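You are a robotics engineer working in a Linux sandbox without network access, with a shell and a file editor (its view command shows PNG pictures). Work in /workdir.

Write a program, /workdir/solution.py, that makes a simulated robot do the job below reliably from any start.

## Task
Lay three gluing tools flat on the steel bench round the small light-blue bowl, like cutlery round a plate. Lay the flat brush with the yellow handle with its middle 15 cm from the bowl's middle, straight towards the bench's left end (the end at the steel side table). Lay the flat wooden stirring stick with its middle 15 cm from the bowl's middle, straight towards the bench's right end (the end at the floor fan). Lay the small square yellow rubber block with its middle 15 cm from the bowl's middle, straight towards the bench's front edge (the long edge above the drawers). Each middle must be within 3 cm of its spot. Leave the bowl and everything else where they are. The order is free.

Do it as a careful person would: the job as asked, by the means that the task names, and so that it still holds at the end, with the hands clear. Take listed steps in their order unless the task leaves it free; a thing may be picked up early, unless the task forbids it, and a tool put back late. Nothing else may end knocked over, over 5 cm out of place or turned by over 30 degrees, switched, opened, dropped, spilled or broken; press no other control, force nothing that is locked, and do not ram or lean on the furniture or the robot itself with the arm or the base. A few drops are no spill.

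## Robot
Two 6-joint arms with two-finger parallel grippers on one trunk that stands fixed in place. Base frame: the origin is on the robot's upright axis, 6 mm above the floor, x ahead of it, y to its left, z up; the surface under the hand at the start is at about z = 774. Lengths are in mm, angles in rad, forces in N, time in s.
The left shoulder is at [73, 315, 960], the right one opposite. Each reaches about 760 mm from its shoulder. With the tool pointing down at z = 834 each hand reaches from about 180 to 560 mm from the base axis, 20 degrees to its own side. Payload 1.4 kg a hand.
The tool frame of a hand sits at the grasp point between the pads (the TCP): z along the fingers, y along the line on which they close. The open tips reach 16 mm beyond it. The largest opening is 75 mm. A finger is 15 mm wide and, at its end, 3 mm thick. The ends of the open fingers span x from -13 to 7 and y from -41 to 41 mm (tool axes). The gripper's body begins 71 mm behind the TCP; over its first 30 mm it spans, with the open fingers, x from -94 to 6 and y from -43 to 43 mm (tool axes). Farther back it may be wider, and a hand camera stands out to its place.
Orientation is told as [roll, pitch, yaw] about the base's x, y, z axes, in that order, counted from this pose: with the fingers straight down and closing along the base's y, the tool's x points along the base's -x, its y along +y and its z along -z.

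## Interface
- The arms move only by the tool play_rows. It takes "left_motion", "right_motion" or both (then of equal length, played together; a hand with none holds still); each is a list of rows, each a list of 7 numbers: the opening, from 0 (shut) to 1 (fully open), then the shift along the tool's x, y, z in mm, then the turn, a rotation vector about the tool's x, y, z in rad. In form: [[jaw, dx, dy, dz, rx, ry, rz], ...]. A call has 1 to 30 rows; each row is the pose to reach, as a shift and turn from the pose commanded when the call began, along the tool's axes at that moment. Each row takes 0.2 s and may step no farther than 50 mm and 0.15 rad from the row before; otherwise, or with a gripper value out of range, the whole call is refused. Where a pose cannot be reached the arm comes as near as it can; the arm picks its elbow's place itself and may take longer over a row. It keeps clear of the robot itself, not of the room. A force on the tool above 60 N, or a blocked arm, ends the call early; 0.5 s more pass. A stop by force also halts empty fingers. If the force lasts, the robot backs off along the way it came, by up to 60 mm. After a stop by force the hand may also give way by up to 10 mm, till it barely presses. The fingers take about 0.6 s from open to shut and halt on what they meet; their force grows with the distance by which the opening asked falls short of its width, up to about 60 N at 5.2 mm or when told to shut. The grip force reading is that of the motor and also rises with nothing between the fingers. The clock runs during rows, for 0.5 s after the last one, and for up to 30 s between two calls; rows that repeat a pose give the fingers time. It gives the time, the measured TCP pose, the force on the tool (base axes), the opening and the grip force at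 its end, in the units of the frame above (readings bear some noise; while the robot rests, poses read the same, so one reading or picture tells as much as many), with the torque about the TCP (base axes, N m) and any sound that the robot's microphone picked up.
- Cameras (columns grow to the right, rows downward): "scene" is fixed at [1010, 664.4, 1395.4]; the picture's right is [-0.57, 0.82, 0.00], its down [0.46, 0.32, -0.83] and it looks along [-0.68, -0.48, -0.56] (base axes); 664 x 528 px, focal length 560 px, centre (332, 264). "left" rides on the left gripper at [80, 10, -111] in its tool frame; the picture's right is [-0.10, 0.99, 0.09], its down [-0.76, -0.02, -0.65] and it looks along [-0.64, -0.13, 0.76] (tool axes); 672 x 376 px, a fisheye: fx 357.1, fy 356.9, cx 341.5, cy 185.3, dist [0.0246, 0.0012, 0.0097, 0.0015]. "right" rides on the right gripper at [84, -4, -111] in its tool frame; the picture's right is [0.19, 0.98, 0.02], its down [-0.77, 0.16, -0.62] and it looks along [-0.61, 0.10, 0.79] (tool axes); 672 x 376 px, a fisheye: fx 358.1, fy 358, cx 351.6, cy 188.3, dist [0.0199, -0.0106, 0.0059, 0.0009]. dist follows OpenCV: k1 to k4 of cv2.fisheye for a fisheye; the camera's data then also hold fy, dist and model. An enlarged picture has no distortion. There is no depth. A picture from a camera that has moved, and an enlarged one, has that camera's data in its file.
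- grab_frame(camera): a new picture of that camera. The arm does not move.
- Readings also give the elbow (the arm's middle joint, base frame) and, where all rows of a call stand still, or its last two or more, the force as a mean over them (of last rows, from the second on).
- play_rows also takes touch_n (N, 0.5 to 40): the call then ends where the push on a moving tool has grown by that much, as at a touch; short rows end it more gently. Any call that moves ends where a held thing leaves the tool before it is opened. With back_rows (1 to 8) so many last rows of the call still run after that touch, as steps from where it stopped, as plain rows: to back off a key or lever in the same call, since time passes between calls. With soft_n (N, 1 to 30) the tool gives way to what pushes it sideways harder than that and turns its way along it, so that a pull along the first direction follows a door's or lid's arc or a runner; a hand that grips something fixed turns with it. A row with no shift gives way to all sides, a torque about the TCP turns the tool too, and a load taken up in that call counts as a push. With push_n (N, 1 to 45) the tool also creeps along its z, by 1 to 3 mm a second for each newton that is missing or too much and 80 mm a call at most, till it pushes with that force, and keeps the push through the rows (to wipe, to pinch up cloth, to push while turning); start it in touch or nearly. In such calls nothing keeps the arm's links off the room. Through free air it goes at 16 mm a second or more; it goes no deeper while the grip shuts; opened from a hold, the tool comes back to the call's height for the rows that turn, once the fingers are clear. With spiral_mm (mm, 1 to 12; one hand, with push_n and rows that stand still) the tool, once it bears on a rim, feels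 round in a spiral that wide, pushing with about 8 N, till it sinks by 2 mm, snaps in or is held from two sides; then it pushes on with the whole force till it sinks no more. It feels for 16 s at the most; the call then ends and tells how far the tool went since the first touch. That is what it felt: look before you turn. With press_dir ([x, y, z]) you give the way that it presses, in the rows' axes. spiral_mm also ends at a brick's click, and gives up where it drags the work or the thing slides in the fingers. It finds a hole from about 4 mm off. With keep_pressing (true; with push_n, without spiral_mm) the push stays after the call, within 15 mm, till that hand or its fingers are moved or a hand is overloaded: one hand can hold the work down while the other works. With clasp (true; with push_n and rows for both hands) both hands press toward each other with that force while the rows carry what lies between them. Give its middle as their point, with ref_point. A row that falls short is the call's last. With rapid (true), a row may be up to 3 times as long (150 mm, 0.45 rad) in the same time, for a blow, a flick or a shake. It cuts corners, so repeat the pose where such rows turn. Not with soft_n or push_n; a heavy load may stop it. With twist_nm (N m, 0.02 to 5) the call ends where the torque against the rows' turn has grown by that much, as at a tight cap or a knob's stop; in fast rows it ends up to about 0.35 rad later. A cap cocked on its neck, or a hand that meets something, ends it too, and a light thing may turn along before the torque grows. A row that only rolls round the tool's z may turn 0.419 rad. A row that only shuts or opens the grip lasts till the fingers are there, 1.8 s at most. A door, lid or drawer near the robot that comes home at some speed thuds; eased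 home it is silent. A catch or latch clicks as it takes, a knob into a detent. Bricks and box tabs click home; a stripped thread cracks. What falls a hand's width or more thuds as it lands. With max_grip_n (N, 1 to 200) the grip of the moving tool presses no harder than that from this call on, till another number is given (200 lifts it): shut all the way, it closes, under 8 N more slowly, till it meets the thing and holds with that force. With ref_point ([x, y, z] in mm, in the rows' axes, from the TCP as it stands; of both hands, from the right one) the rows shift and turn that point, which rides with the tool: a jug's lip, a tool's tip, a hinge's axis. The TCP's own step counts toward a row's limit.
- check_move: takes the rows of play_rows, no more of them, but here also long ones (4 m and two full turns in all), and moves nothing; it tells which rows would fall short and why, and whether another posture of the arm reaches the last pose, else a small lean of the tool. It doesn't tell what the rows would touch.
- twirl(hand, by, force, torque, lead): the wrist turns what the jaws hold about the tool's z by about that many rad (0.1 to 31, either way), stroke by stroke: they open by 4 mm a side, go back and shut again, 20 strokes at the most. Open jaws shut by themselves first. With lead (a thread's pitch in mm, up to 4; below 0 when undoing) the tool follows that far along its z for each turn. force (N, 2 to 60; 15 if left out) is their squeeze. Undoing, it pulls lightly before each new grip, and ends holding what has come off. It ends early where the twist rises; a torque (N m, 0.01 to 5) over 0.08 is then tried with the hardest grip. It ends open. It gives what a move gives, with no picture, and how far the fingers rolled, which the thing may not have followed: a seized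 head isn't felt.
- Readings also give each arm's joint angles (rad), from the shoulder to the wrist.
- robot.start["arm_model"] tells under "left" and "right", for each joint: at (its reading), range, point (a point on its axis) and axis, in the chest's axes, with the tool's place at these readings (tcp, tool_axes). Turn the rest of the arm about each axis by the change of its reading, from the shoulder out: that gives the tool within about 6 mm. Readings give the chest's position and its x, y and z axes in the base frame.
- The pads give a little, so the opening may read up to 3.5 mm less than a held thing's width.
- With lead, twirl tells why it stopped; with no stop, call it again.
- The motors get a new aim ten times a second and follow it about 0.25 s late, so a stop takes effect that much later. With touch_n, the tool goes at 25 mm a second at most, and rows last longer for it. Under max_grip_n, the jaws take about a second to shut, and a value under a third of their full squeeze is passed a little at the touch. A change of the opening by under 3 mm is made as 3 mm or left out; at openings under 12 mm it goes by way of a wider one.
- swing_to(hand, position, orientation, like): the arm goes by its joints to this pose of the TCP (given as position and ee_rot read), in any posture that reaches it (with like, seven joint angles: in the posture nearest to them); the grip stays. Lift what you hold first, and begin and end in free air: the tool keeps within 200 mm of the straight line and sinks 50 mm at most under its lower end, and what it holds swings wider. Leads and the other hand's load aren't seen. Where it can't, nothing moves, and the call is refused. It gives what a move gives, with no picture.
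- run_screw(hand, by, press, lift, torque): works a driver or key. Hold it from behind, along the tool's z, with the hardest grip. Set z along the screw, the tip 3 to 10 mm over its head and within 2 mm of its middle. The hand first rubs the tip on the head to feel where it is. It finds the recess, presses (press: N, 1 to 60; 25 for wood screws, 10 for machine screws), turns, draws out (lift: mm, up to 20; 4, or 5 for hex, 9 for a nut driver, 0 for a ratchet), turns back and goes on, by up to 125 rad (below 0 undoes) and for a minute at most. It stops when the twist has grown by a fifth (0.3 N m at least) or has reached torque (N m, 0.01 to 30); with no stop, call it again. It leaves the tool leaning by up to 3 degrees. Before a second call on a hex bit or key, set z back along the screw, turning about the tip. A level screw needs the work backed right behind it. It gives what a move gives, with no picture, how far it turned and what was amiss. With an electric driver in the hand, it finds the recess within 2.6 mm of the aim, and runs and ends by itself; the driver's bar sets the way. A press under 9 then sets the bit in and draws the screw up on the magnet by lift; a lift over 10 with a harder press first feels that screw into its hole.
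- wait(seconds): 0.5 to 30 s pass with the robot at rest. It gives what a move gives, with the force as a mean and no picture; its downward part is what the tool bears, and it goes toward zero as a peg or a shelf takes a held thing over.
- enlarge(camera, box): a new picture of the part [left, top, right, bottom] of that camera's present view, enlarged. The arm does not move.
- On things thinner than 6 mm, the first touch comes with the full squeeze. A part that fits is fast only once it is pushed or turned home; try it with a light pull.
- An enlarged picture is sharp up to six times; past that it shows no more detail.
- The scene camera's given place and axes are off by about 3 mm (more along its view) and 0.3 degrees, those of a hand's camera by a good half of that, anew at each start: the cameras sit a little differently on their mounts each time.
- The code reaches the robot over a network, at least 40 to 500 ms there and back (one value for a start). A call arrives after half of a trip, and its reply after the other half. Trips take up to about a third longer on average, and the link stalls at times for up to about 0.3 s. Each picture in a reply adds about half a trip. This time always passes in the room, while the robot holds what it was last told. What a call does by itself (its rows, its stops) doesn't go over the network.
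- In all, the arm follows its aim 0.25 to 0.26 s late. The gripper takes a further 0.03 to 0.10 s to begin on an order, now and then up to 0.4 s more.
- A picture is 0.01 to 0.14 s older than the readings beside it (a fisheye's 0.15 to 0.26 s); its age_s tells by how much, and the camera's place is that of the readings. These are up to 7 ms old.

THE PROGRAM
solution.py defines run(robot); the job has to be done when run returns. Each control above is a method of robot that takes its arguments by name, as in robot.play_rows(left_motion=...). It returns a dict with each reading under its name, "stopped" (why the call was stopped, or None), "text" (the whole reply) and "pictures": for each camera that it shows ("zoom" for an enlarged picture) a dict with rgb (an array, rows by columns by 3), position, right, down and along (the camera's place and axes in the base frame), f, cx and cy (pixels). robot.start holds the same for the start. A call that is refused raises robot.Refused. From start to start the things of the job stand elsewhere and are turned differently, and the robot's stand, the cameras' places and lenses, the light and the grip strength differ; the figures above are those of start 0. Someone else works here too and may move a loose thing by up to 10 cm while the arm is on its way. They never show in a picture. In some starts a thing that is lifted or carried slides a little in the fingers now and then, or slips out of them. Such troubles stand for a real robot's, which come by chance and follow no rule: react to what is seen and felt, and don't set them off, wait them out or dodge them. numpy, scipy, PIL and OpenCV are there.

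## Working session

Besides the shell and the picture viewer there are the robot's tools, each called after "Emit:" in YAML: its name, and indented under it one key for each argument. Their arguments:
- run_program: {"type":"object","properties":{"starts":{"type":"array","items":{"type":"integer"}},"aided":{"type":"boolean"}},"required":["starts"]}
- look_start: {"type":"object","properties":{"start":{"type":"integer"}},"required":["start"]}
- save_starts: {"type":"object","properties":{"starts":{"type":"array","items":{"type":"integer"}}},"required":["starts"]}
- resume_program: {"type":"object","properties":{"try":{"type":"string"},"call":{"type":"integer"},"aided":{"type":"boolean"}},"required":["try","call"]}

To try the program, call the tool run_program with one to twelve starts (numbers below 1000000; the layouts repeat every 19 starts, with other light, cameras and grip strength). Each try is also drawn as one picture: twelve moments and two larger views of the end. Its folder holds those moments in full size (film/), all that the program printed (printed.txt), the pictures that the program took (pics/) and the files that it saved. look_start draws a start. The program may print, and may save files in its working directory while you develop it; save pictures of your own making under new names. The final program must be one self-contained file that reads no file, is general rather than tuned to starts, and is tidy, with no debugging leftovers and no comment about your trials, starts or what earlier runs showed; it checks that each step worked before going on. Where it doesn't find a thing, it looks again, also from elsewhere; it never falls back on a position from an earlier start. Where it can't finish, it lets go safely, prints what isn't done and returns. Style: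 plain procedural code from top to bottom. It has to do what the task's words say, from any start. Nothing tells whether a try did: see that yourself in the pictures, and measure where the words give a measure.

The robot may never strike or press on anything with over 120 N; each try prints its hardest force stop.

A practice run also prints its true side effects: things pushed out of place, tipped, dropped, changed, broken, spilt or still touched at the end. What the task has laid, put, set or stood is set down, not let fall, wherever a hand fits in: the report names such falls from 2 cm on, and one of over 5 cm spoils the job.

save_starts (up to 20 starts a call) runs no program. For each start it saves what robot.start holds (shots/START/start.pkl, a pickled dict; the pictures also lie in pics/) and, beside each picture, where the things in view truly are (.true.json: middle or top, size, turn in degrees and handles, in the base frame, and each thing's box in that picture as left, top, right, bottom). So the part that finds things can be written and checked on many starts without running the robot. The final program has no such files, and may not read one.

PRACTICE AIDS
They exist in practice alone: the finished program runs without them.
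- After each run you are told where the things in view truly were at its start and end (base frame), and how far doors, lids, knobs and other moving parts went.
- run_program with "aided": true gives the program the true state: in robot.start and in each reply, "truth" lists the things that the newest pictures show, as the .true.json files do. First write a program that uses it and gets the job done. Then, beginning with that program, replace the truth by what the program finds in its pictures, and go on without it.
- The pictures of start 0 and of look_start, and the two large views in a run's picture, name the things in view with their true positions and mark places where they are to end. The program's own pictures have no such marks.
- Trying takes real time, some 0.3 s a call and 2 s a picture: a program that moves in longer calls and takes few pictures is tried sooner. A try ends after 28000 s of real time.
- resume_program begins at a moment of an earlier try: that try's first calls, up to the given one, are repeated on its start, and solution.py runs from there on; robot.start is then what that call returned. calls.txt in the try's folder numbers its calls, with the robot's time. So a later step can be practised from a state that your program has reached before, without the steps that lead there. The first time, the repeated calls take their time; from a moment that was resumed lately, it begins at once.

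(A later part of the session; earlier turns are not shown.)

```bash
cd /workdir && cat dev/build.sh && cat dev/variant_paths.py && wc -l dev/part_*.py && cat dev/part_vision.py
```

```text
#!/bin/bash
cd /workdir/dev
if [ "$1" = final ]; then cat part_vision.py part_look.py part_plan.py part_act.py | grep -v '# DEBUG' > ../solution.py
else cat part_vision.py part_look.py part_plan.py part_act.py | sed -E '/# DEBUG/s/print\(/dbg(/' > ../solution.py
cat >> ../solution.py <<'F'


np.set_printoptions(suppress=True, precision=2, legacy="1.25")
def dbg(*a):
    print(*a, file=open("debug.txt", "a"))
F
fi
cp ../solution.py sol.py; python3 -c "import sol"


# EXPERIMENT: force the fallback paths
def variant(job):
    return int(abs(job["robot"].start["pictures"]["scene"]["position"][0]) * 10) % 4
_find_in_scene, _fit_near, _ways_to_move, _aside = find_in_scene, fit_near, ways_to_move, ways_to_set_aside
def find_in_scene(job, scene, name):
    v = variant(job)
    if "said" not in job:
        job["said"] = 1; print("VARIANT", ["hidden when laid", "hidden at first", "hand camera blind", "set aside"][v]); V[0] = v
    if v == 0 and name != "bowl" and job["laid"][name]: return None
    if v == 1 and name != "bowl" and not job["laid"][name]: return None
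    return _find_in_scene(job, scene, name)
V = [0, False]
def fit_near(pic, *a):
    return None if V[0] == 2 and "dist" in pic else _fit_near(pic, *a)
def ways_to_set_aside(job, name):
    V[1] = True; r = _aside(job, name); V[1] = False
    print("ASIDE", name, len(r))
    if not r: job["tries"][name] += 1
    return r or ways_to_move(job, name, job["places"][name], spot(job, name))
def ways_to_move(job, name, start, target):
    return [] if V[0] == 3 and not V[1] and not job["tries"][name] else _ways_to_move(job, name, start, target)
  252 dev/part_act.py
  188 dev/part_look.py
  196 dev/part_plan.py
  361 dev/part_vision.py
  997 total
"""Lay a glue brush, a stirring stick and a rubber block round the blue bowl.

Lengths are in mm and angles in rad, in the robot's base frame. A "place" is
[x, y, z, yaw] of a thing: its middle, the height of its underside, and the
direction of its length (for the brush, from the handle to the bristles).
"""
from itertools import product

import cv2
import numpy as np
from scipy.optimize import minimize
from scipy.spatial.distance import cdist
from scipy.spatial.transform import Rotation

TOOLS = ("block", "brush", "stick")
SIZE = {"block": (50, 50, 25), "brush": (177, 28, 12), "stick": (200, 16, 8), "bowl": (103, 103, 51)}
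# Half the width of the brush's yellow handle along its length, from the brush's middle.
HANDLE = ((-91.5, 2.5), (-88, 6.5), (-72, 10.3), (-49, 11.5), (2, 7), (13, 9), (21, 11.8), (25, 11.8))
# Radius over height of the round things. The glue bottle's cap can look like the block.
ROUND = {"bowl": ((0, 24), (8, 36), (22, 45), (51, 51.5)), "cap": ((0, 28), (22, 28))}
# How much warmer (log of red over blue) than the steel round it each thing may look.
WARMTH = {"block": (0.22, 1.3), "brush": (0.4, 2.6), "stick": (0.17, 0.9), "bowl": (-0.75, -0.2)}
# How well an outline fits a tool that is seen whole, and one that is seen for the most part.
WHOLE_FIT = {"block": 0.85, "brush": 0.85, "stick": 0.89}
ROUGH_FIT = 0.72

# Where each tool goes, seen from the bowl and counted from the way to the bench's back.
BEARING = {"block": np.pi, "brush": np.pi / 2, "stick": -np.pi / 2}
SPACING = 150
GOOD_MISS = 14  # a tool that lies farther from its spot is laid again
ALLOWED_MISS = 25
MAX_TRIES = 7  # for each tool
BENCH_HEIGHT = 780  # a first guess; touch tells the real height

# Where the fingers may take each tool, along its length from its middle, the best first, and how far off they may be.
GRIPS = {"block": ((0, 13),),
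         "brush": ((-48, 15), (-61, 13), (-69, 10), (-35, 13), (-76, 7)),
         "stick": ((-45, 20), (-30, 20), (-60, 16), (-70, 12), (-10, 20), (-80, 8))}
OPENING = {"block": 75, "brush": 56, "stick": 48}
HELD_GAP = {"block": (38, 58), "brush": (13, 28), "stick": (10.5, 20)}
FULL_OPENING = 75
GRIP_FORCE = 40
FEEL_STEP = 5
TRAVEL_HEIGHT = 100  # of the empty fingertips over the bench
SIGHT_HEIGHT = 42
REST_HEIGHT, REST_REACH = 185, 260

# The robot: its arms' upright axes, their links, and the beam that they stand on.
ARM_BASE = {"left": np.array([60.0, 300.0, 960.0]), "right": np.array([60.0, -300.0, 960.0])}
OTHER_HAND = {"left": "right", "right": "left"}
ARM_GAP = 220  # to keep between the arms' middle lines
SHOULDER_OFFSET, UPPER_ARM, FOREARM, WRIST_LINK = 20, 264, 252, 74
BEAM_PLACE, BEAM_SIZE = np.array([42, 0, 797, 0]), (240, 864, 63)
# Points of a hand, in its tool axes.
WRIST, FINGERTIPS, CAMERA = np.array([-44, 0, -166]), np.array([0, 0, 16]), np.array([86, 0, -110])
DOWN = np.diag([-1.0, 1.0, -1.0])
UP = np.array([0.0, 0.0, 1.0])


# ---------------------------------------------------------------- geometry

def heading(yaw):
    return np.array([np.cos(yaw), np.sin(yaw), 0.0])


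def wrap(angle, period=2 * np.pi):
    return (angle + period / 2) % period - period / 2


def apart(a, b):
    """The level distance between two points or places."""
    return np.linalg.norm(a[:2] - b[:2])


def put_at(points, place):
    """Points given in a thing's own axes, in the base frame."""
    c, s = np.cos(place[3]), np.sin(place[3])
    return points @ np.array([[c, s, 0], [-s, c, 0], [0, 0, 1]]) + place[:3]


def solid(name):
    """The coloured part of a thing as convex pieces: an array [piece, corner, xyz]."""
    if name in ROUND:
        turns = np.linspace(0, 2 * np.pi, 32, endpoint=False)
        return np.array([[r * heading(a) + [0, 0, z] for z, r in ROUND[name] for a in turns]])
    length, width, height = SIZE[name]
    stations = HANDLE if name == "brush" else [(x, width / 2) for x in np.linspace(-length / 2, length / 2, 6)]
    bevel = {"block": 1.5, "brush": 2.5, "stick": 0.3}[name]
    section = ((0, bevel), (bevel, 0), (height - bevel, 0), (height, bevel))
    rings = [[(x, side * (w - inset), z) for z, inset in section for side in (-1, 1)] for x, w in stations]
    return np.array([a + b for a, b in zip(rings, rings[1:])])


# ---------------------------------------------------------------- pictures

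def camera_axes(pic):
    return np.array([pic["right"], pic["down"], pic["along"]])


def fisheye_stretch(pic, angle):
    return 1 + sum(k * angle ** (2 * i + 2) for i, k in enumerate(pic["dist"]))


def to_pixels(pic, points):
    v = (points - pic["position"]) @ camera_axes(pic).T
    if pic.get("model") == "fisheye":
        off_axis = np.hypot(v[..., :1], v[..., 1:2]) + 1e-9
        angle = np.arctan2(off_axis, v[..., 2:])
        flat = v[..., :2] / off_axis * angle * fisheye_stretch(pic, np.minimum(angle, 1.3))
    else:
        flat = v[..., :2] / np.maximum(v[..., 2:], 1.0)
    return flat * [pic["f"], pic.get("fy", pic["f"])] + [pic["cx"] - 0.5, pic["cy"] - 0.5]


def to_plane(pic, pixels, z):
    """Where the rays through these pixels meet the level plane at height z."""
    flat = (pixels - np.array([pic["cx"] - 0.5, pic["cy"] - 0.5])) / [pic["f"], pic.get("fy", pic["f"])]
    if pic.get("model") == "fisheye":
        radius = angle = np.linalg.norm(flat, axis=-1, keepdims=True) + 1e-9
        for _ in range(6):
            angle = radius / fisheye_stretch(pic, angle)
        flat = flat / radius * np.tan(np.minimum(angle, 1.5))
    rays = flat @ camera_axes(pic)[:2] + pic["along"]
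    return pic["position"] + rays * (z - pic["position"][2]) / np.minimum(rays[..., 2:], -1e-3)


def in_picture(pic, points):
    pixels = to_pixels(pic, points)
    return ((pixels >= 0) & (pixels <= np.array(pic["rgb"].shape[1::-1]) - 1)).all(axis=-1)


def log_colours(pic):
    return np.log(cv2.GaussianBlur(pic["rgb"].astype(np.float32), (0, 0), 0.8) + 12)


def patches_above(colours, value, level, hidden):
    """The patches whose value is above level, where that is about half of their own contrast."""
    above = cv2.morphologyEx(((value > level) & ~hidden).astype(np.uint8), cv2.MORPH_OPEN, np.ones((3, 3), np.uint8))
    _, labels, stats, _ = cv2.connectedComponentsWithStats(above, connectivity=4)
    patches = []
    for label, (x, y, w, h, area) in enumerate(stats):
        if label == 0 or not 80 < area < 0.4 * value.size:
            continue
        pad = 10 + max(w, h) // 2
        left, top = max(0, x - pad), max(0, y - pad)
        window = np.s_[top:y + h + pad, left:x + w + pad]
        mask = labels[window] == label
        distance = cv2.distanceTransform((~mask).astype(np.uint8), cv2.DIST_L2, 3)
        ring = (distance > 3) & (distance < 8) & ~hidden[window]
        if not ring.any():
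            continue
        inner, outer = np.median(colours[window][mask], axis=0), np.median(colours[window][ring], axis=0)
        high, low = np.median(value[window][mask]), np.median(value[window][ring])
        cut = (level - low) / max(high - low, 1e-3)
        if high - low > 0.15 and 0.25 < cut < 0.85 and -0.4 < low < 0.45:
            patches.append({"mask": mask, "hidden": hidden[window], "corner": np.array([left, top]),
                            "pixels": np.argwhere(mask)[:, ::-1] + [left, top], "box": np.array([x, y, x + w, y + h]),
                            "cut": cut, "tint": inner - outer})
    return patches


def distinct_patches(colours, value, passes):
    """The patches at all levels of a value, without repeats. Each pass is the highest level and what to leave out."""
    patches = [patch for top, hidden in passes for level in np.arange(0.05, top, 0.05)
               for patch in patches_above(colours, value, level, hidden)]
    distinct = []
    for patch in sorted(patches, key=lambda p: abs(p["cut"] - 0.45) + 0.1 * p["hidden"].any()):
        if all(np.abs(patch["box"] - other["box"]).max() > 3 or abs(len(patch["pixels"]) / len(other["pixels"]) - 1) > 0.25
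               for other in distinct):
            distinct.append(patch)
    return distinct


def colour_patches(pic, sign, off_bench=None):
    """Patches that are warmer (sign 1) or bluer (sign -1) than what is round them.

    Only contrasts count, so neither the light nor the camera's colour cast
    matters. Things that touch a more vivid one or the floor in the picture come
    apart when those are hidden in turn, and yellow things part from their dull
    mirror images by the plain difference of green and blue.
    """
    colours = log_colours(pic)
    warmth = sign * (colours[..., 0] - colours[..., 2])
    warmth -= np.percentile(warmth, 25)
    nothing = np.zeros(warmth.shape, bool)
    passes = [(1.5, nothing)] + ([] if off_bench is None else [(0.5, off_bench)])
    for ceiling in (0.7, 0.9, 1.1, 1.3) if sign > 0 else (0.8,):
        vivid = cv2.dilate((warmth > ceiling).astype(np.uint8), np.ones((7, 7), np.uint8)) > 0
        passes.append((0.6 * ceiling, vivid))
    patches = distinct_patches(colours, warmth, passes)
    if sign > 0:
        yellow = (np.exp(colours[..., 1]) - np.exp(colours[..., 2])) / 100
        patches += distinct_patches(colours, yellow - np.percentile(yellow, 25), [(1.2, nothing)])
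    return patches


def has_colour(patch, name):
    red, green, blue = patch["tint"]
    low, high = WARMTH[name]
    least, most = (0.1, 0.6) if name == "bowl" else (0.42, 1.1)
    return low < red - blue < high and least < (green - blue) / (red - blue) < most


def overlap(pic, patch, pieces, unseen=1.0):
    """Intersection over union of a patch and the outline of convex pieces. What the patch lacks counts by the share unseen."""
    rows, columns = patch["mask"].shape
    fine = max(1, min(4, 400 // max(rows, columns)))
    canvas = np.zeros((rows * fine, columns * fine), np.uint8)
    pixels = (to_pixels(pic, pieces) - patch["corner"] + 0.5) * fine - 0.5
    for corners in np.round(np.clip(pixels, -4000, 4000) * 16).astype(np.int32):
        cv2.fillConvexPoly(canvas, cv2.convexHull(corners), 255, shift=4)
    drawn = cv2.resize(canvas, (columns, rows), interpolation=cv2.INTER_AREA)
    shared = drawn[patch["mask"]].sum() / 255
    expected = (drawn.sum() - 0.8 * drawn[patch["hidden"]].sum()) / 255
    return shared / (len(patch["pixels"]) + unseen * (expected - shared))


def climb(score, first, steps):
    """The parameters near the first guess that score best, and that score."""
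    simplex = np.vstack([first, first + steps])
    best = minimize(lambda p: -score(p), first, method="Nelder-Mead",
                    options={"initial_simplex": simplex, "xatol": 0.2, "fatol": 5e-4, "maxfev": 250})
    return best.x, -best.fun


def first_guesses(pic, patch, name, z):
    """Places from which to fit a thing to a patch; none if the patch's size is far off."""
    length, width, height = SIZE[name]
    points = to_plane(pic, patch["pixels"], z + height / 2)[:, :2]
    middle, sides, turn = cv2.minAreaRect(points.astype(np.float32))
    yaw = np.radians(turn) + (np.pi / 2 if sides[1] > sides[0] else 0)
    coloured = np.ptp(solid(name)[..., 0])
    if not (0.45 * coloured < max(sides) < 1.4 * coloured + 3 * height and 0.4 * width < min(sides) < 1.5 * width + 2 * height):
        return []
    if name == "block":
        return [np.r_[middle, z, a] for a in np.arange(6) * np.pi / 12]
    if name == "brush":
        shift = (HANDLE[0][0] + HANDLE[-1][0]) / 2
        return [np.r_[middle - shift * heading(a)[:2], z, a] for a in (yaw, yaw + np.pi)]
    return [np.r_[middle, z, yaw]]


def fit_on_bench(pic, patch, name, guess, give):
    """The place of a thing that fits a patch best, and how well. Its size may be off by the share give."""
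    pieces = solid(name)

    def score(p):
        place = np.array([p[0], p[1], guess[2], p[2]])
        return overlap(pic, patch, put_at(pieces * (1 + p[3]), place)) - 0.02 * (p[3] / give) ** 2

    p, fit = climb(score, np.r_[guess[:2], guess[3], 0], np.diag([4, 4, 0.08, 0.03]))
    return np.array([p[0], p[1], guess[2], p[2]]), fit


def fit_near(pic, patches, name, expected, pivot, doubt, unseen=1.0):
    """The place of a tool that should lie near the expected one, or None if it isn't there.

    doubt tells how far its point pivot may be off along it, across it and in
    height, and how much it may be turned and sloped about that point.
    """
    pieces = solid(name) - [pivot, 0, 0]
    anchor = np.r_[put_at(np.array([pivot, 0, 0]), expected), expected[3]]

    def posed(p):
        sloped = pieces @ Rotation.from_rotvec([0, p[4], 0]).as_matrix()
        return put_at(sloped, np.r_[put_at(p[:3], anchor), anchor[3] + p[3]])

    outline = np.clip(to_pixels(pic, posed(np.zeros(5))).reshape(-1, 2), 0, pic["rgb"].shape[1::-1])
    least_area = 0.22 * cv2.contourArea(cv2.convexHull(outline.astype(np.float32)))
    best, best_fit = None, 0.7
    for patch in patches:
        if not has_colour(patch, name) or len(patch["pixels"]) < least_area:
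            continue

        def score(p):
            return overlap(pic, patch, posed(p), unseen) - 0.015 * np.sum((p / doubt) ** 2)

        p = max((np.array([dx, dy, 0, 0, 0.0]) for dx in (-25, 0, 25) for dy in range(-36, 37, 9)), key=score)
        if score(p) > 0.3:
            steps = np.diag(doubt * [0.4, 0.16, 0.6, 0.4, 0.55])
            p, _ = climb(score, p, steps)
            p, fit = climb(score, p, -steps / 2)
            print("   near", name, round(fit, 3), p.round(2), patch["tint"].round(2), unseen) if fit > 0.6 else None  # DEBUG
            if fit > best_fit:
                best, best_fit = p, fit
    if best is None:
        return None
    yaw = anchor[3] + best[3]
    return np.r_[(put_at(best[:3], anchor) - pivot * heading(yaw))[:2], expected[2], yaw]


def rim_contrast(pic, colours, place, size):
    """How sharply the picture changes across the rim of a bowl at this place, from 0 to 1."""
    height, radius = ROUND["bowl"][-1]
    rim = to_pixels(pic, place[:3] + size * np.array([radius * heading(a) + [0, 0, height] for a in np.arange(60) * np.pi / 30]))
    along = np.roll(rim, 1, axis=0) - np.roll(rim, -1, axis=0)
    across = along[:, ::-1] * [1, -1] / np.linalg.norm(along, axis=1, keepdims=True)
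    sides = cv2.remap(colours, np.float32([rim + 1.2 * across, rim - 1.2 * across]), None, cv2.INTER_LINEAR,
                      borderMode=cv2.BORDER_REPLICATE)
    return np.tanh(np.linalg.norm(sides[0] - sides[1], axis=1) / 0.3).mean()


def fit_rim(pic, place):
    """The bowl's place by the edge of its rim, which its mirror image in the steel doesn't blur."""
    colours = log_colours(pic)

    def score(p):
        return rim_contrast(pic, colours, np.r_[p[:2], place[2]], 1 + p[2]) - 0.02 * (p[2] / 0.06) ** 2

    shifts = np.arange(-12, 13, 3)
    first = max((np.array([place[0] + dx, place[1] + dy, 0]) for dx in shifts for dy in shifts), key=score)
    p, contrast = climb(score, first, np.diag([2, 2, 0.02]))
    return np.r_[p[:2], place[2:]], contrast


def find_on_bench(pic, patches, name, z, allowed, give, likely_yaw=None):
    """All places where a thing may lie, as (fit, place, patch), the best first.

    Where the brush's outline leaves open which way round it lies, the way nearer to likely_yaw wins.
    """
    found = []
    for patch in patches:
        guesses = [g for g in first_guesses(pic, patch, name, z) if allowed(g)] if has_colour(patch, name) else []
        guesses.sort(key=lambda g: -overlap(pic, patch, put_at(solid(name), g)))
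        for guess in guesses[:2]:
            place, fit = fit_on_bench(pic, patch, name, guess, give)
            fit -= 0.5 * (~in_picture(pic, put_at(solid(name), place))).mean()
            if name == "brush" and likely_yaw is not None and np.cos(place[3] - likely_yaw) < 0:
                fit -= 0.07
            found.append((fit, place, patch))
    distinct = []
    for entry in sorted(found, key=lambda f: -f[0]):
        if all(apart(entry[1], other[1]) > 30 and entry[2] is not other[2] for other in distinct):
            distinct.append(entry)
    return distinct


def find_front_edge(pic, bowl):
    """The bench's edge between the robot and the bowl.

    Gives the direction from that edge to the bench's back, the edge's distance
    from the base's origin along it, and how many mm of clear edge were seen.
    """
    colours = log_colours(pic)
    features = np.dstack([colours.mean(axis=2), colours[..., 2] - colours[..., 0]])
    step = 3.0
    depth, side = np.meshgrid(np.arange(-600, -150, step), np.arange(-700, 700, 2 * step), indexing="ij")
    grid = np.dstack([depth, side, np.zeros_like(depth)])

    def best_line(yaw):
        points = put_at(grid, np.r_[bowl[:3], yaw])
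        view = cv2.remap(features, to_pixels(pic, points).astype(np.float32), None, cv2.INTER_LINEAR)
        valid = in_picture(pic, points) & (points @ heading(yaw) > 120)
        change = np.clip((view[4:] - view[:-4]) / [0.3, 0.1], -1, 1).mean(axis=2) * (valid[4:] & valid[:-4])
        sharp = np.clip((view[3:-1] - view[1:-3]) / [0.3, 0.1], -1, 1).mean(axis=2) * (valid[4:] & valid[:-4])
        lengths = (change + sharp).sum(axis=1) * step
        row = int(np.argmax(lengths))
        return yaw, points[row + 2, 0] @ heading(yaw), lengths[row]

    rough = max((best_line(yaw) for yaw in np.radians(np.arange(-75, 75.1, 1))), key=lambda line: line[2])
    return max((best_line(rough[0] + turn) for turn in np.radians(np.arange(-1.5, 1.6, 0.1))), key=lambda line: line[2])
```

```bash
cd /workdir && cat dev/part_look.py dev/part_plan.py
```

```text
# ---------------------------------------------------------------- looking

def picture(job, camera):
    if camera != "scene":
        job["robot"].wait(seconds=0.5)  # a hand's pictures lag behind its readings
    return job["robot"].grab_frame(camera=camera)["pictures"][camera]


def enlarged(job, scene, name, place):
    """An enlarged picture of a thing at this place, halved in size against the grain."""
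    outline = to_pixels(scene, put_at(solid(name), place)).reshape(-1, 2)
    frame = np.array(scene["rgb"].shape[1::-1])
    size = frame * np.clip((1.5 * np.ptp(outline, axis=0) / frame).max(), 0.2, 0.6)
    corner = np.clip((outline.min(axis=0) + outline.max(axis=0) - size) / 2, 0, frame - size)
    zoom = job["robot"].enlarge(camera="scene", box=[int(v) for v in (*corner, *(corner + size))])["pictures"]["zoom"]
    return {**zoom, "rgb": cv2.resize(zoom["rgb"], None, fx=0.5, fy=0.5, interpolation=cv2.INTER_AREA),
            **{key: zoom[key] / 2 for key in ("f", "fy", "cx", "cy") if key in zoom}}


def depth_on_bench(job, points):
    """How far behind the bench's front edge points lie."""
    return points[..., :3] @ heading(job["back"]) - job["edge"]


def may_lie_at(job, place):
    return np.hypot(*place[:2]) < 1100 and (job["edge"] is None or -25 < depth_on_bench(job, place) < 520)


def patches_for(job, pic, name):
    """The picture's patches of the right kind for this thing, worked out once for each picture."""
    sign = -1 if name == "bowl" else 1
    if ("patches", sign) not in pic:
        off_bench = None
        if sign > 0 and job["edge"] is not None:
            pixels = np.dstack(np.meshgrid(*map(np.arange, pic["rgb"].shape[1::-1])))
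            off_bench = depth_on_bench(job, to_plane(pic, pixels, job["z"])) < (30 if "dist" in pic else 10)
        pic["patches", sign] = colour_patches(pic, sign, off_bench)
    return pic["patches", sign]


def matches(job, pic, name, near=None):
    """Where the picture may show this thing, as (fit, place, patch), the best first."""
    def allowed(guess):
        return may_lie_at(job, guess) if near is None else apart(guess, near) < 80

    likely_yaw = job["places"][name][3] if name in job["places"] else job["back"]
    give = 0.15 if "dist" in pic else 0.06
    return find_on_bench(pic, patches_for(job, pic, name), name, job["z"], allowed, give, likely_yaw)


def best_match(job, pic, name, near=None):
    """How well a close picture shows this tool, and its place. A round outline speaks against the block."""
    rated = [(0, None)]
    for fit, place, patch in matches(job, pic, name, near):
        if name == "block":
            fit -= 0.03 + 2 * max(0, fit_on_bench(pic, patch, "cap", place, 0.5)[1] + 0.04 - fit)
        print("   match", name, round(fit, 3), place.round(2), patch["tint"].round(2), name == "block" and round(fit_on_bench(pic, patch, "cap", place, 0.5)[1], 3)) if fit > 0.5 else None  # DEBUG
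        rated.append((fit, place))
    return max(rated, key=lambda entry: entry[0])


def find_bowl(job, pic):
    rims = [(fit, *fit_rim(pic, place)) for fit, place, _ in matches(job, pic, "bowl")[:3] if fit > 0.7]
    fit, place, contrast = max(rims, key=lambda rim: rim[0] + rim[2], default=(0, None, 0))
    print("   bowl", fit, place, contrast)  # DEBUG
    return place if fit + contrast > 1.45 else None


def find_in_scene(job, scene, name):
    """A thing's place by the scene camera: where it shows whole, else where a part of it shows as expected, else roughly."""
    if name == "bowl":
        return find_bowl(job, scene)
    expected = job["places"].get(name)
    rough, rough_fit = None, ROUGH_FIT
    for fit, place, _ in matches(job, scene, name)[:3]:
        if fit > 0.8 and expected is not None and apart(place, expected) < 8:
            return place
        if fit > 0.55:
            fit, place = best_match(job, enlarged(job, scene, name, place), name, place)
            if fit > WHOLE_FIT[name]:
                return place
            if fit > rough_fit:
                rough, rough_fit = place, fit
    if expected is not None and in_picture(scene, put_at(solid(name), expected)).any():
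        zoom = enlarged(job, scene, name, expected)
        place = fit_near(zoom, patches_for(job, zoom, name), name, expected, 0, np.array([15, 25, 1, 0.25, 0.01]), 0.15)
        if place is not None:
            return place
    return rough


def find_from_hand(job, pic, name):
    """A thing's place by a hand's camera from afar.

    That camera is some degrees off. So a tool is measured from the bowl where
    that is in view too, and a place that is known better is only confirmed.
    """
    bowl = find_bowl(job, pic)
    fit, place = (1, bowl) if name == "bowl" else best_match(job, pic, name)
    if place is None or fit < ROUGH_FIT:
        return None
    doubt = 55
    if name != "bowl" and bowl is not None and "bowl" in job["places"] and apart(bowl, job["places"]["bowl"]) < 70:
        place[:2] += (job["places"]["bowl"] - bowl)[:2]
        doubt = 30
    print("   from hand", name, place, doubt, job["places"].get(name))  # DEBUG
    known = name in job["places"] and (name == "bowl" or job["laid"][name])
    return job["places"][name] if known and apart(place, job["places"][name]) < doubt else place


def survey(job, camera, names):
    """Look for these things with one camera and note where they are. Gives those it didn't see."""
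    pic = picture(job, camera)
    missing = []
    for name in names:
        place = find_in_scene(job, pic, name) if camera == "scene" else find_from_hand(job, pic, name)
        print("   survey", camera, name, place)  # DEBUG
        if place is None:
            missing.append(name)
            continue
        if name in job["unsighted"] and apart(place, job["places"][name]) > 15:
            job["unsighted"].remove(name)
        job["places"][name] = place
        if name == "bowl" and job["edge"] is None:
            back, edge, length = find_front_edge(pic, place)
            print("   edge", np.degrees(back), edge, length)  # DEBUG
            if length > 150:
                job["back"], job["edge"] = back, edge
            else:
                missing.append(name)
    return missing


def viewpoints(job, missing):
    """Hands and poses to look from: first towards where the missing things should be, then all round."""
    views = []
    for place in [job["places"][name] for name in missing if name in job["places"]]:
        hand = min(ARM_BASE, key=lambda side: apart(ARM_BASE[side], place))
        yaw = np.arctan2(*(place[:3] - ARM_BASE[hand])[1::-1])
        reach = np.clip(apart(ARM_BASE[hand], place) - 150, REST_REACH, 450)
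        views.append((hand, (np.r_[(ARM_BASE[hand] + reach * heading(yaw))[:2], job["z"] + REST_HEIGHT], hand_axes(yaw, 0.35))))
    return views + [(hand, rest_pose(job, hand, outward)) for outward in (0.0, -0.35, -0.7, 0.5, 1.0) for hand in ARM_BASE]


def locate_things(job):
    """Find the bowl and the tools, if need be with the arms elsewhere or with their cameras. Gives those not found."""
    if job["touches"]:
        job["z"] = float(np.median(job["touches"]))
    missing = survey(job, "scene", ("bowl",) + TOOLS)
    if missing:
        for hand in ARM_BASE:
            park(job, hand)
        missing = survey(job, "scene", missing)
    for hand, pose in viewpoints(job, missing):
        if not missing:
            break
        make_room(job, hand, [pose])
        move(job, hand, *pose)
        missing = survey(job, "scene", missing)
        if missing:
            missing = survey(job, hand, missing)
        park(job, hand)
    return missing


def bowl_has_moved(job):
    """Whether the scene camera shows the bowl a little way off from where it stood."""
    place = find_bowl(job, picture(job, "scene"))
    return place is not None and 20 < apart(place, job["places"]["bowl"]) < 150


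def sight(job, plan, expected, height_doubt):
    """The place of the tool just in front of the fingers as this arm reads it, or None if it isn't there.

    The hand's camera sits where it should towards the fingers, but both are a
    little off towards the bench, so the bench's height and slope are fitted too.
    Glare may hide a part of the tool. If it hides all of it on a second visit as
    well, the place by the scene camera stands.
    """
    name, pic = plan["name"], picture(job, plan["hand"])
    doubt = np.array([25, 25, height_doubt, 0.25, 0.09])
    for unseen in (1.0, 0.15):
        place = fit_near(pic, patches_for(job, pic, name), name, expected, plan["grip"], doubt, unseen)
        if place is not None:
            return place
    return expected if name in job["unsighted"] else None


# ---------------------------------------------------------------- planning

def spot(job, name):
    return job["places"]["bowl"][:3] + SPACING * heading(job["back"] + BEARING[name])


def miss(job, name):
    return apart(job["places"][name], spot(job, name))


def hand_axes(yaw, lean):
    """Tool axes with the fingers closing level and across yaw, their tips leaning out along it."""
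    return Rotation.from_euler("xyz", [0, -lean, yaw]).as_matrix() @ DOWN


def grip_pose(plan, place, height=0.0, back_off=0.0):
    """Fingertips and tool axes for a tool at this place, raised by height and drawn back by back_off."""
    yaw = place[3] + plan["turn"]
    tips = place[:3] + plan["grip"] * heading(place[3]) + height * UP - back_off * heading(yaw)
    return tips, hand_axes(yaw, plan["lean"])


def approach_pose(plan, place):
    return grip_pose(plan, place, TRAVEL_HEIGHT, 30)


def rest_pose(job, hand, outward):
    """A pose near the arm's base and well over the bench, swung out to the arm's own side."""
    yaw = outward if hand == "left" else -outward
    return np.r_[(ARM_BASE[hand] + REST_REACH * heading(yaw))[:2], job["z"] + REST_HEIGHT], hand_axes(yaw, 0.1)


def posture(hand, tips, axes):
    """The arm's joints from shoulder to fingertips and the reach it has to spare; None if it can't get there."""
    wrist = tips + axes @ (WRIST - FINGERTIPS)
    azimuth = np.arctan2(*(wrist - ARM_BASE[hand])[1::-1])
    out = heading(azimuth)
    shoulder = ARM_BASE[hand] + SHOULDER_OFFSET * out
    link_pitch = np.arctan2(axes[2, 2], axes[:, 2] @ out)
    joint = wrist - WRIST_LINK * (np.cos(link_pitch) * out + np.sin(link_pitch) * UP)
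    span = np.linalg.norm(joint - shoulder)
    spare = UPPER_ARM + FOREARM - span
    if spare < 2 or (joint - shoulder) @ out < 110 or -axes[:, 0] @ out < -0.15:
        return None
    upper_pitch = np.arcsin((joint - shoulder)[2] / span) + np.arccos((UPPER_ARM ** 2 + span ** 2 - FOREARM ** 2) / (2 * UPPER_ARM * span))
    elbow = shoulder + UPPER_ARM * (np.cos(upper_pitch) * out + np.sin(upper_pitch) * UP)
    if np.arcsin((joint - elbow)[2] / FOREARM) - link_pitch > 1.72:
        return None
    return np.array([shoulder, elbow, joint, wrist, tips]), spare


def along_path(points, count):
    """Evenly spread points on each leg of a path."""
    return np.concatenate([np.linspace(a, b, count) for a, b in zip(points, points[1:])])


def arm_points(hand, tips, axes):
    found = posture(hand, tips, axes)
    joints = [ARM_BASE[hand], tips + axes @ WRIST, tips] if found is None else found[0]
    return along_path([*joints, tips + axes @ (CAMERA - FINGERTIPS)], 6)


def opening_for(job, name):
    return FULL_OPENING if name in job["unsighted"] else OPENING[name]


def hand_points(tips, axes, opening):
    """Points on the wedge-shaped fingers and on the camera's underside."""
    fingers = [(x, side * (opening / 2 + thick), -up) for up in (0, 12, 25, 50) for side in (-1, 1)
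               for x in (-13 - 0.8 * up, -3 - 0.4 * up, 7) for thick in (0, 3 + 0.25 * up)]
    camera = [CAMERA - FINGERTIPS + (x, y, 0) for x in (-15, 15) for y in (-25, 0, 25)]
    return tips + np.array(fingers + camera) @ axes.T


def footprint(name, place):
    half = np.array(SIZE[name]) / 2
    return put_at(along_path([half * (x, y, 0) for x, y in ((1, 1), (1, -1), (-1, -1), (-1, 1), (1, 1))], 12), place)


def box_distance(points, place, size):
    local = put_at(points - place[:3], np.array([0, 0, -size[2] / 2, -place[3]]))
    return np.linalg.norm(np.maximum(np.abs(local) - np.array(size) / 2, 0), axis=-1).min()


def clearance(job, points, name):
    """The least distance from these points to the known things other than the named one."""
    offsets = points - job["places"]["bowl"][:3]
    to_bowl = np.hypot(np.maximum(np.hypot(offsets[:, 0], offsets[:, 1]) - SIZE["bowl"][0] / 2, 0),
                       np.maximum(offsets[:, 2] - SIZE["bowl"][2], 0)).min()
    others = [other for other in TOOLS if other != name and other in job["places"]]
    return min([to_bowl] + [box_distance(points, job["places"][other], SIZE[other]) for other in others])


def pose_cost(job, plan, place):
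    """What speaks against holding the tool at this place in the planned way; infinite if it can't be done."""
    tips, axes = grip_pose(plan, place)
    poses = [(tips, axes), grip_pose(plan, place, SIGHT_HEIGHT), approach_pose(plan, place)]
    postures = [posture(plan["hand"], *pose) for pose in poses]
    if any(found is None for found in postures):
        return np.inf
    spare = min(found[1] for found in postures)
    room = clearance(job, hand_points(tips, axes, opening_for(job, plan["name"])), plan["name"])
    to_beam = box_distance(np.array([t + a @ (CAMERA - FINGERTIPS) for t, a in poses]), BEAM_PLACE, BEAM_SIZE)
    if room < 1 or to_beam < 25:
        return np.inf
    twist = wrap(place[3] + plan["turn"] - np.arctan2(*(tips - ARM_BASE[plan["hand"]])[1::-1]))
    return (0.06 * max(0, 25 - spare) ** 2 + 0.1 * max(0, 22 - room) ** 2 + 0.5 * max(0, 55 - to_beam) + 6 * twist ** 2
            + 0.6 * max(0, 35 - depth_on_bench(job, tips)))


def lean_cost(lean):
    """A slight lean keeps the wrist off what stands behind; a strong one brings the camera near the bench."""
    degrees = np.degrees(lean)
    return 0.3 * abs(degrees - 18) + 0.12 * max(0, degrees - 33) ** 2


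def ways_to_move(job, name, start, target):
    """Plans for taking a tool from the place start to the point target, the best first."""
    plans = []
    turns = np.arange(4) * np.pi / 2 if name == "block" else (0, np.pi)
    leans = np.radians([0, 9, 18, 24, 30, 34, 38, 41, 44, 47])
    for hand, turn, (rank, (grip, slack)), lean in product(ARM_BASE, turns, enumerate(GRIPS[name]), leans):
        grip = -grip if name == "stick" and turn else grip
        plan = {"name": name, "hand": hand, "turn": turn, "lean": lean, "grip": grip, "slack": slack}
        cost = pose_cost(job, plan, start) + lean_cost(lean) + 2.5 * rank ** 1.5
        if cost == np.inf:
            continue
        inward = -heading(np.arctan2(*(target - ARM_BASE[hand])[1::-1]))
        ends = []
        for skew, short in product((0, -0.2, 0.2, -0.5, 0.5, -0.8, 0.8), (0, 5, 10, 17)):
            end = np.r_[target + short * inward, job["back"] + skew - turn]
            end_cost = pose_cost(job, plan, end) + 25 * abs(skew) + 1.5 * short
            if end_cost < np.inf and clearance(job, footprint(name, end), name) > 12:
                ends.append({**plan, "end": end, "cost": cost + end_cost})
        plans += sorted(ends, key=lambda p: p["cost"])[:1]
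    return sorted(plans, key=lambda p: p["cost"])


def ways_to_set_aside(job, name):
    """Plans for putting a tool down on the way: where the other hand can take it, or off another tool's spot."""
    plans = []
    for depth, side in product((130, 200), range(-400, 401, 100)):
        target = spot(job, name) + side * heading(job["back"] + np.pi / 2)
        target += (depth - depth_on_bench(job, target)) * heading(job["back"])
        sides = [(place[:3] - target) @ heading(job["back"] + np.pi / 2) for place in job["places"].values()]
        if not min(sides) < 0 < max(sides) or any(np.linalg.norm(target - spot(job, other)) < 90 for other in TOOLS):
            continue
        for plan in ways_to_move(job, name, job["places"][name], target)[:1]:
            alone = {**job, "places": {"bowl": job["places"]["bowl"]}}
            onward = ways_to_move(alone, name, plan["end"], spot(job, name))
            if onward and np.linalg.norm(target - job["places"][name][:3]) > 60:
                plans.append({**plan, "cost": plan["cost"] + onward[0]["cost"]})
    return sorted(plans, key=lambda p: p["cost"])


def in_reach(job, hand, poses):
    """Whether the robot itself finds these poses in reach and clear of its body."""
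    try:
        reply = job["robot"].check_move(**{hand + "_motion": [row_to(job, hand, *pose) for pose in poses]})
    except job["robot"].Refused:
        return False
    print("   check", reply["text"])  # DEBUG
    return "fall short" not in reply["text"]


def next_plan(job, names):
    """The best way to get on with one of these tools, with the idle arm out of its way; None if there is none."""
    plans = [plan for name in names for plan in ways_to_move(job, name, job["places"][name], spot(job, name))[:5]]
    plans.sort(key=lambda plan: plan["cost"] + 25 * TOOLS.index(plan["name"]) + 10 * job["tries"][plan["name"]])
    for plan in plans or [plan for name in names for plan in ways_to_set_aside(job, name)[:3]]:
        start, end = job["places"][plan["name"]], plan["end"]
        poses = [approach_pose(plan, start), grip_pose(plan, start, 5), grip_pose(plan, start, SIGHT_HEIGHT),
                 grip_pose(plan, end, SIGHT_HEIGHT), grip_pose(plan, end, 5), approach_pose(plan, end)]
        make_room(job, plan["hand"], poses)
        print("   plan", {k: (np.round(v, 2) if not isinstance(v, str) else v) for k, v in plan.items()})  # DEBUG
        if in_reach(job, plan["hand"], poses):
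            return plan
    return None


def carry_route(job, plan, start, end):
    """Places for the tool on its way, and how high to carry it to clear the other things.

    It goes along the bench on the side of the front edge, since the tall things stand at the back.
    """
    end = np.r_[end[:3], start[3] + wrap(end[3] - start[3])]
    deeper = (end - start)[:3] @ heading(job["back"])
    via = end - np.r_[0.7 * deeper * heading(job["back"]), 0] if deeper > 0 else start + np.r_[0.7 * deeper * heading(job["back"]), 0]
    direct = plan["name"] == "block" or abs(deeper) < 30 or posture(plan["hand"], *grip_pose(plan, via, SIGHT_HEIGHT)) is None
    route = [start, end] if direct else [start, via, end]
    swept = np.concatenate([np.r_[footprint(plan["name"], place), hand_points(*grip_pose(plan, place), SIZE[plan["name"]][1])]
                            for place in along_path(route, 25)])
    height = next((h for h in (35, 55) if clearance(job, swept + h * UP, plan["name"]) > 20), 80)
    return route[1:], height
```

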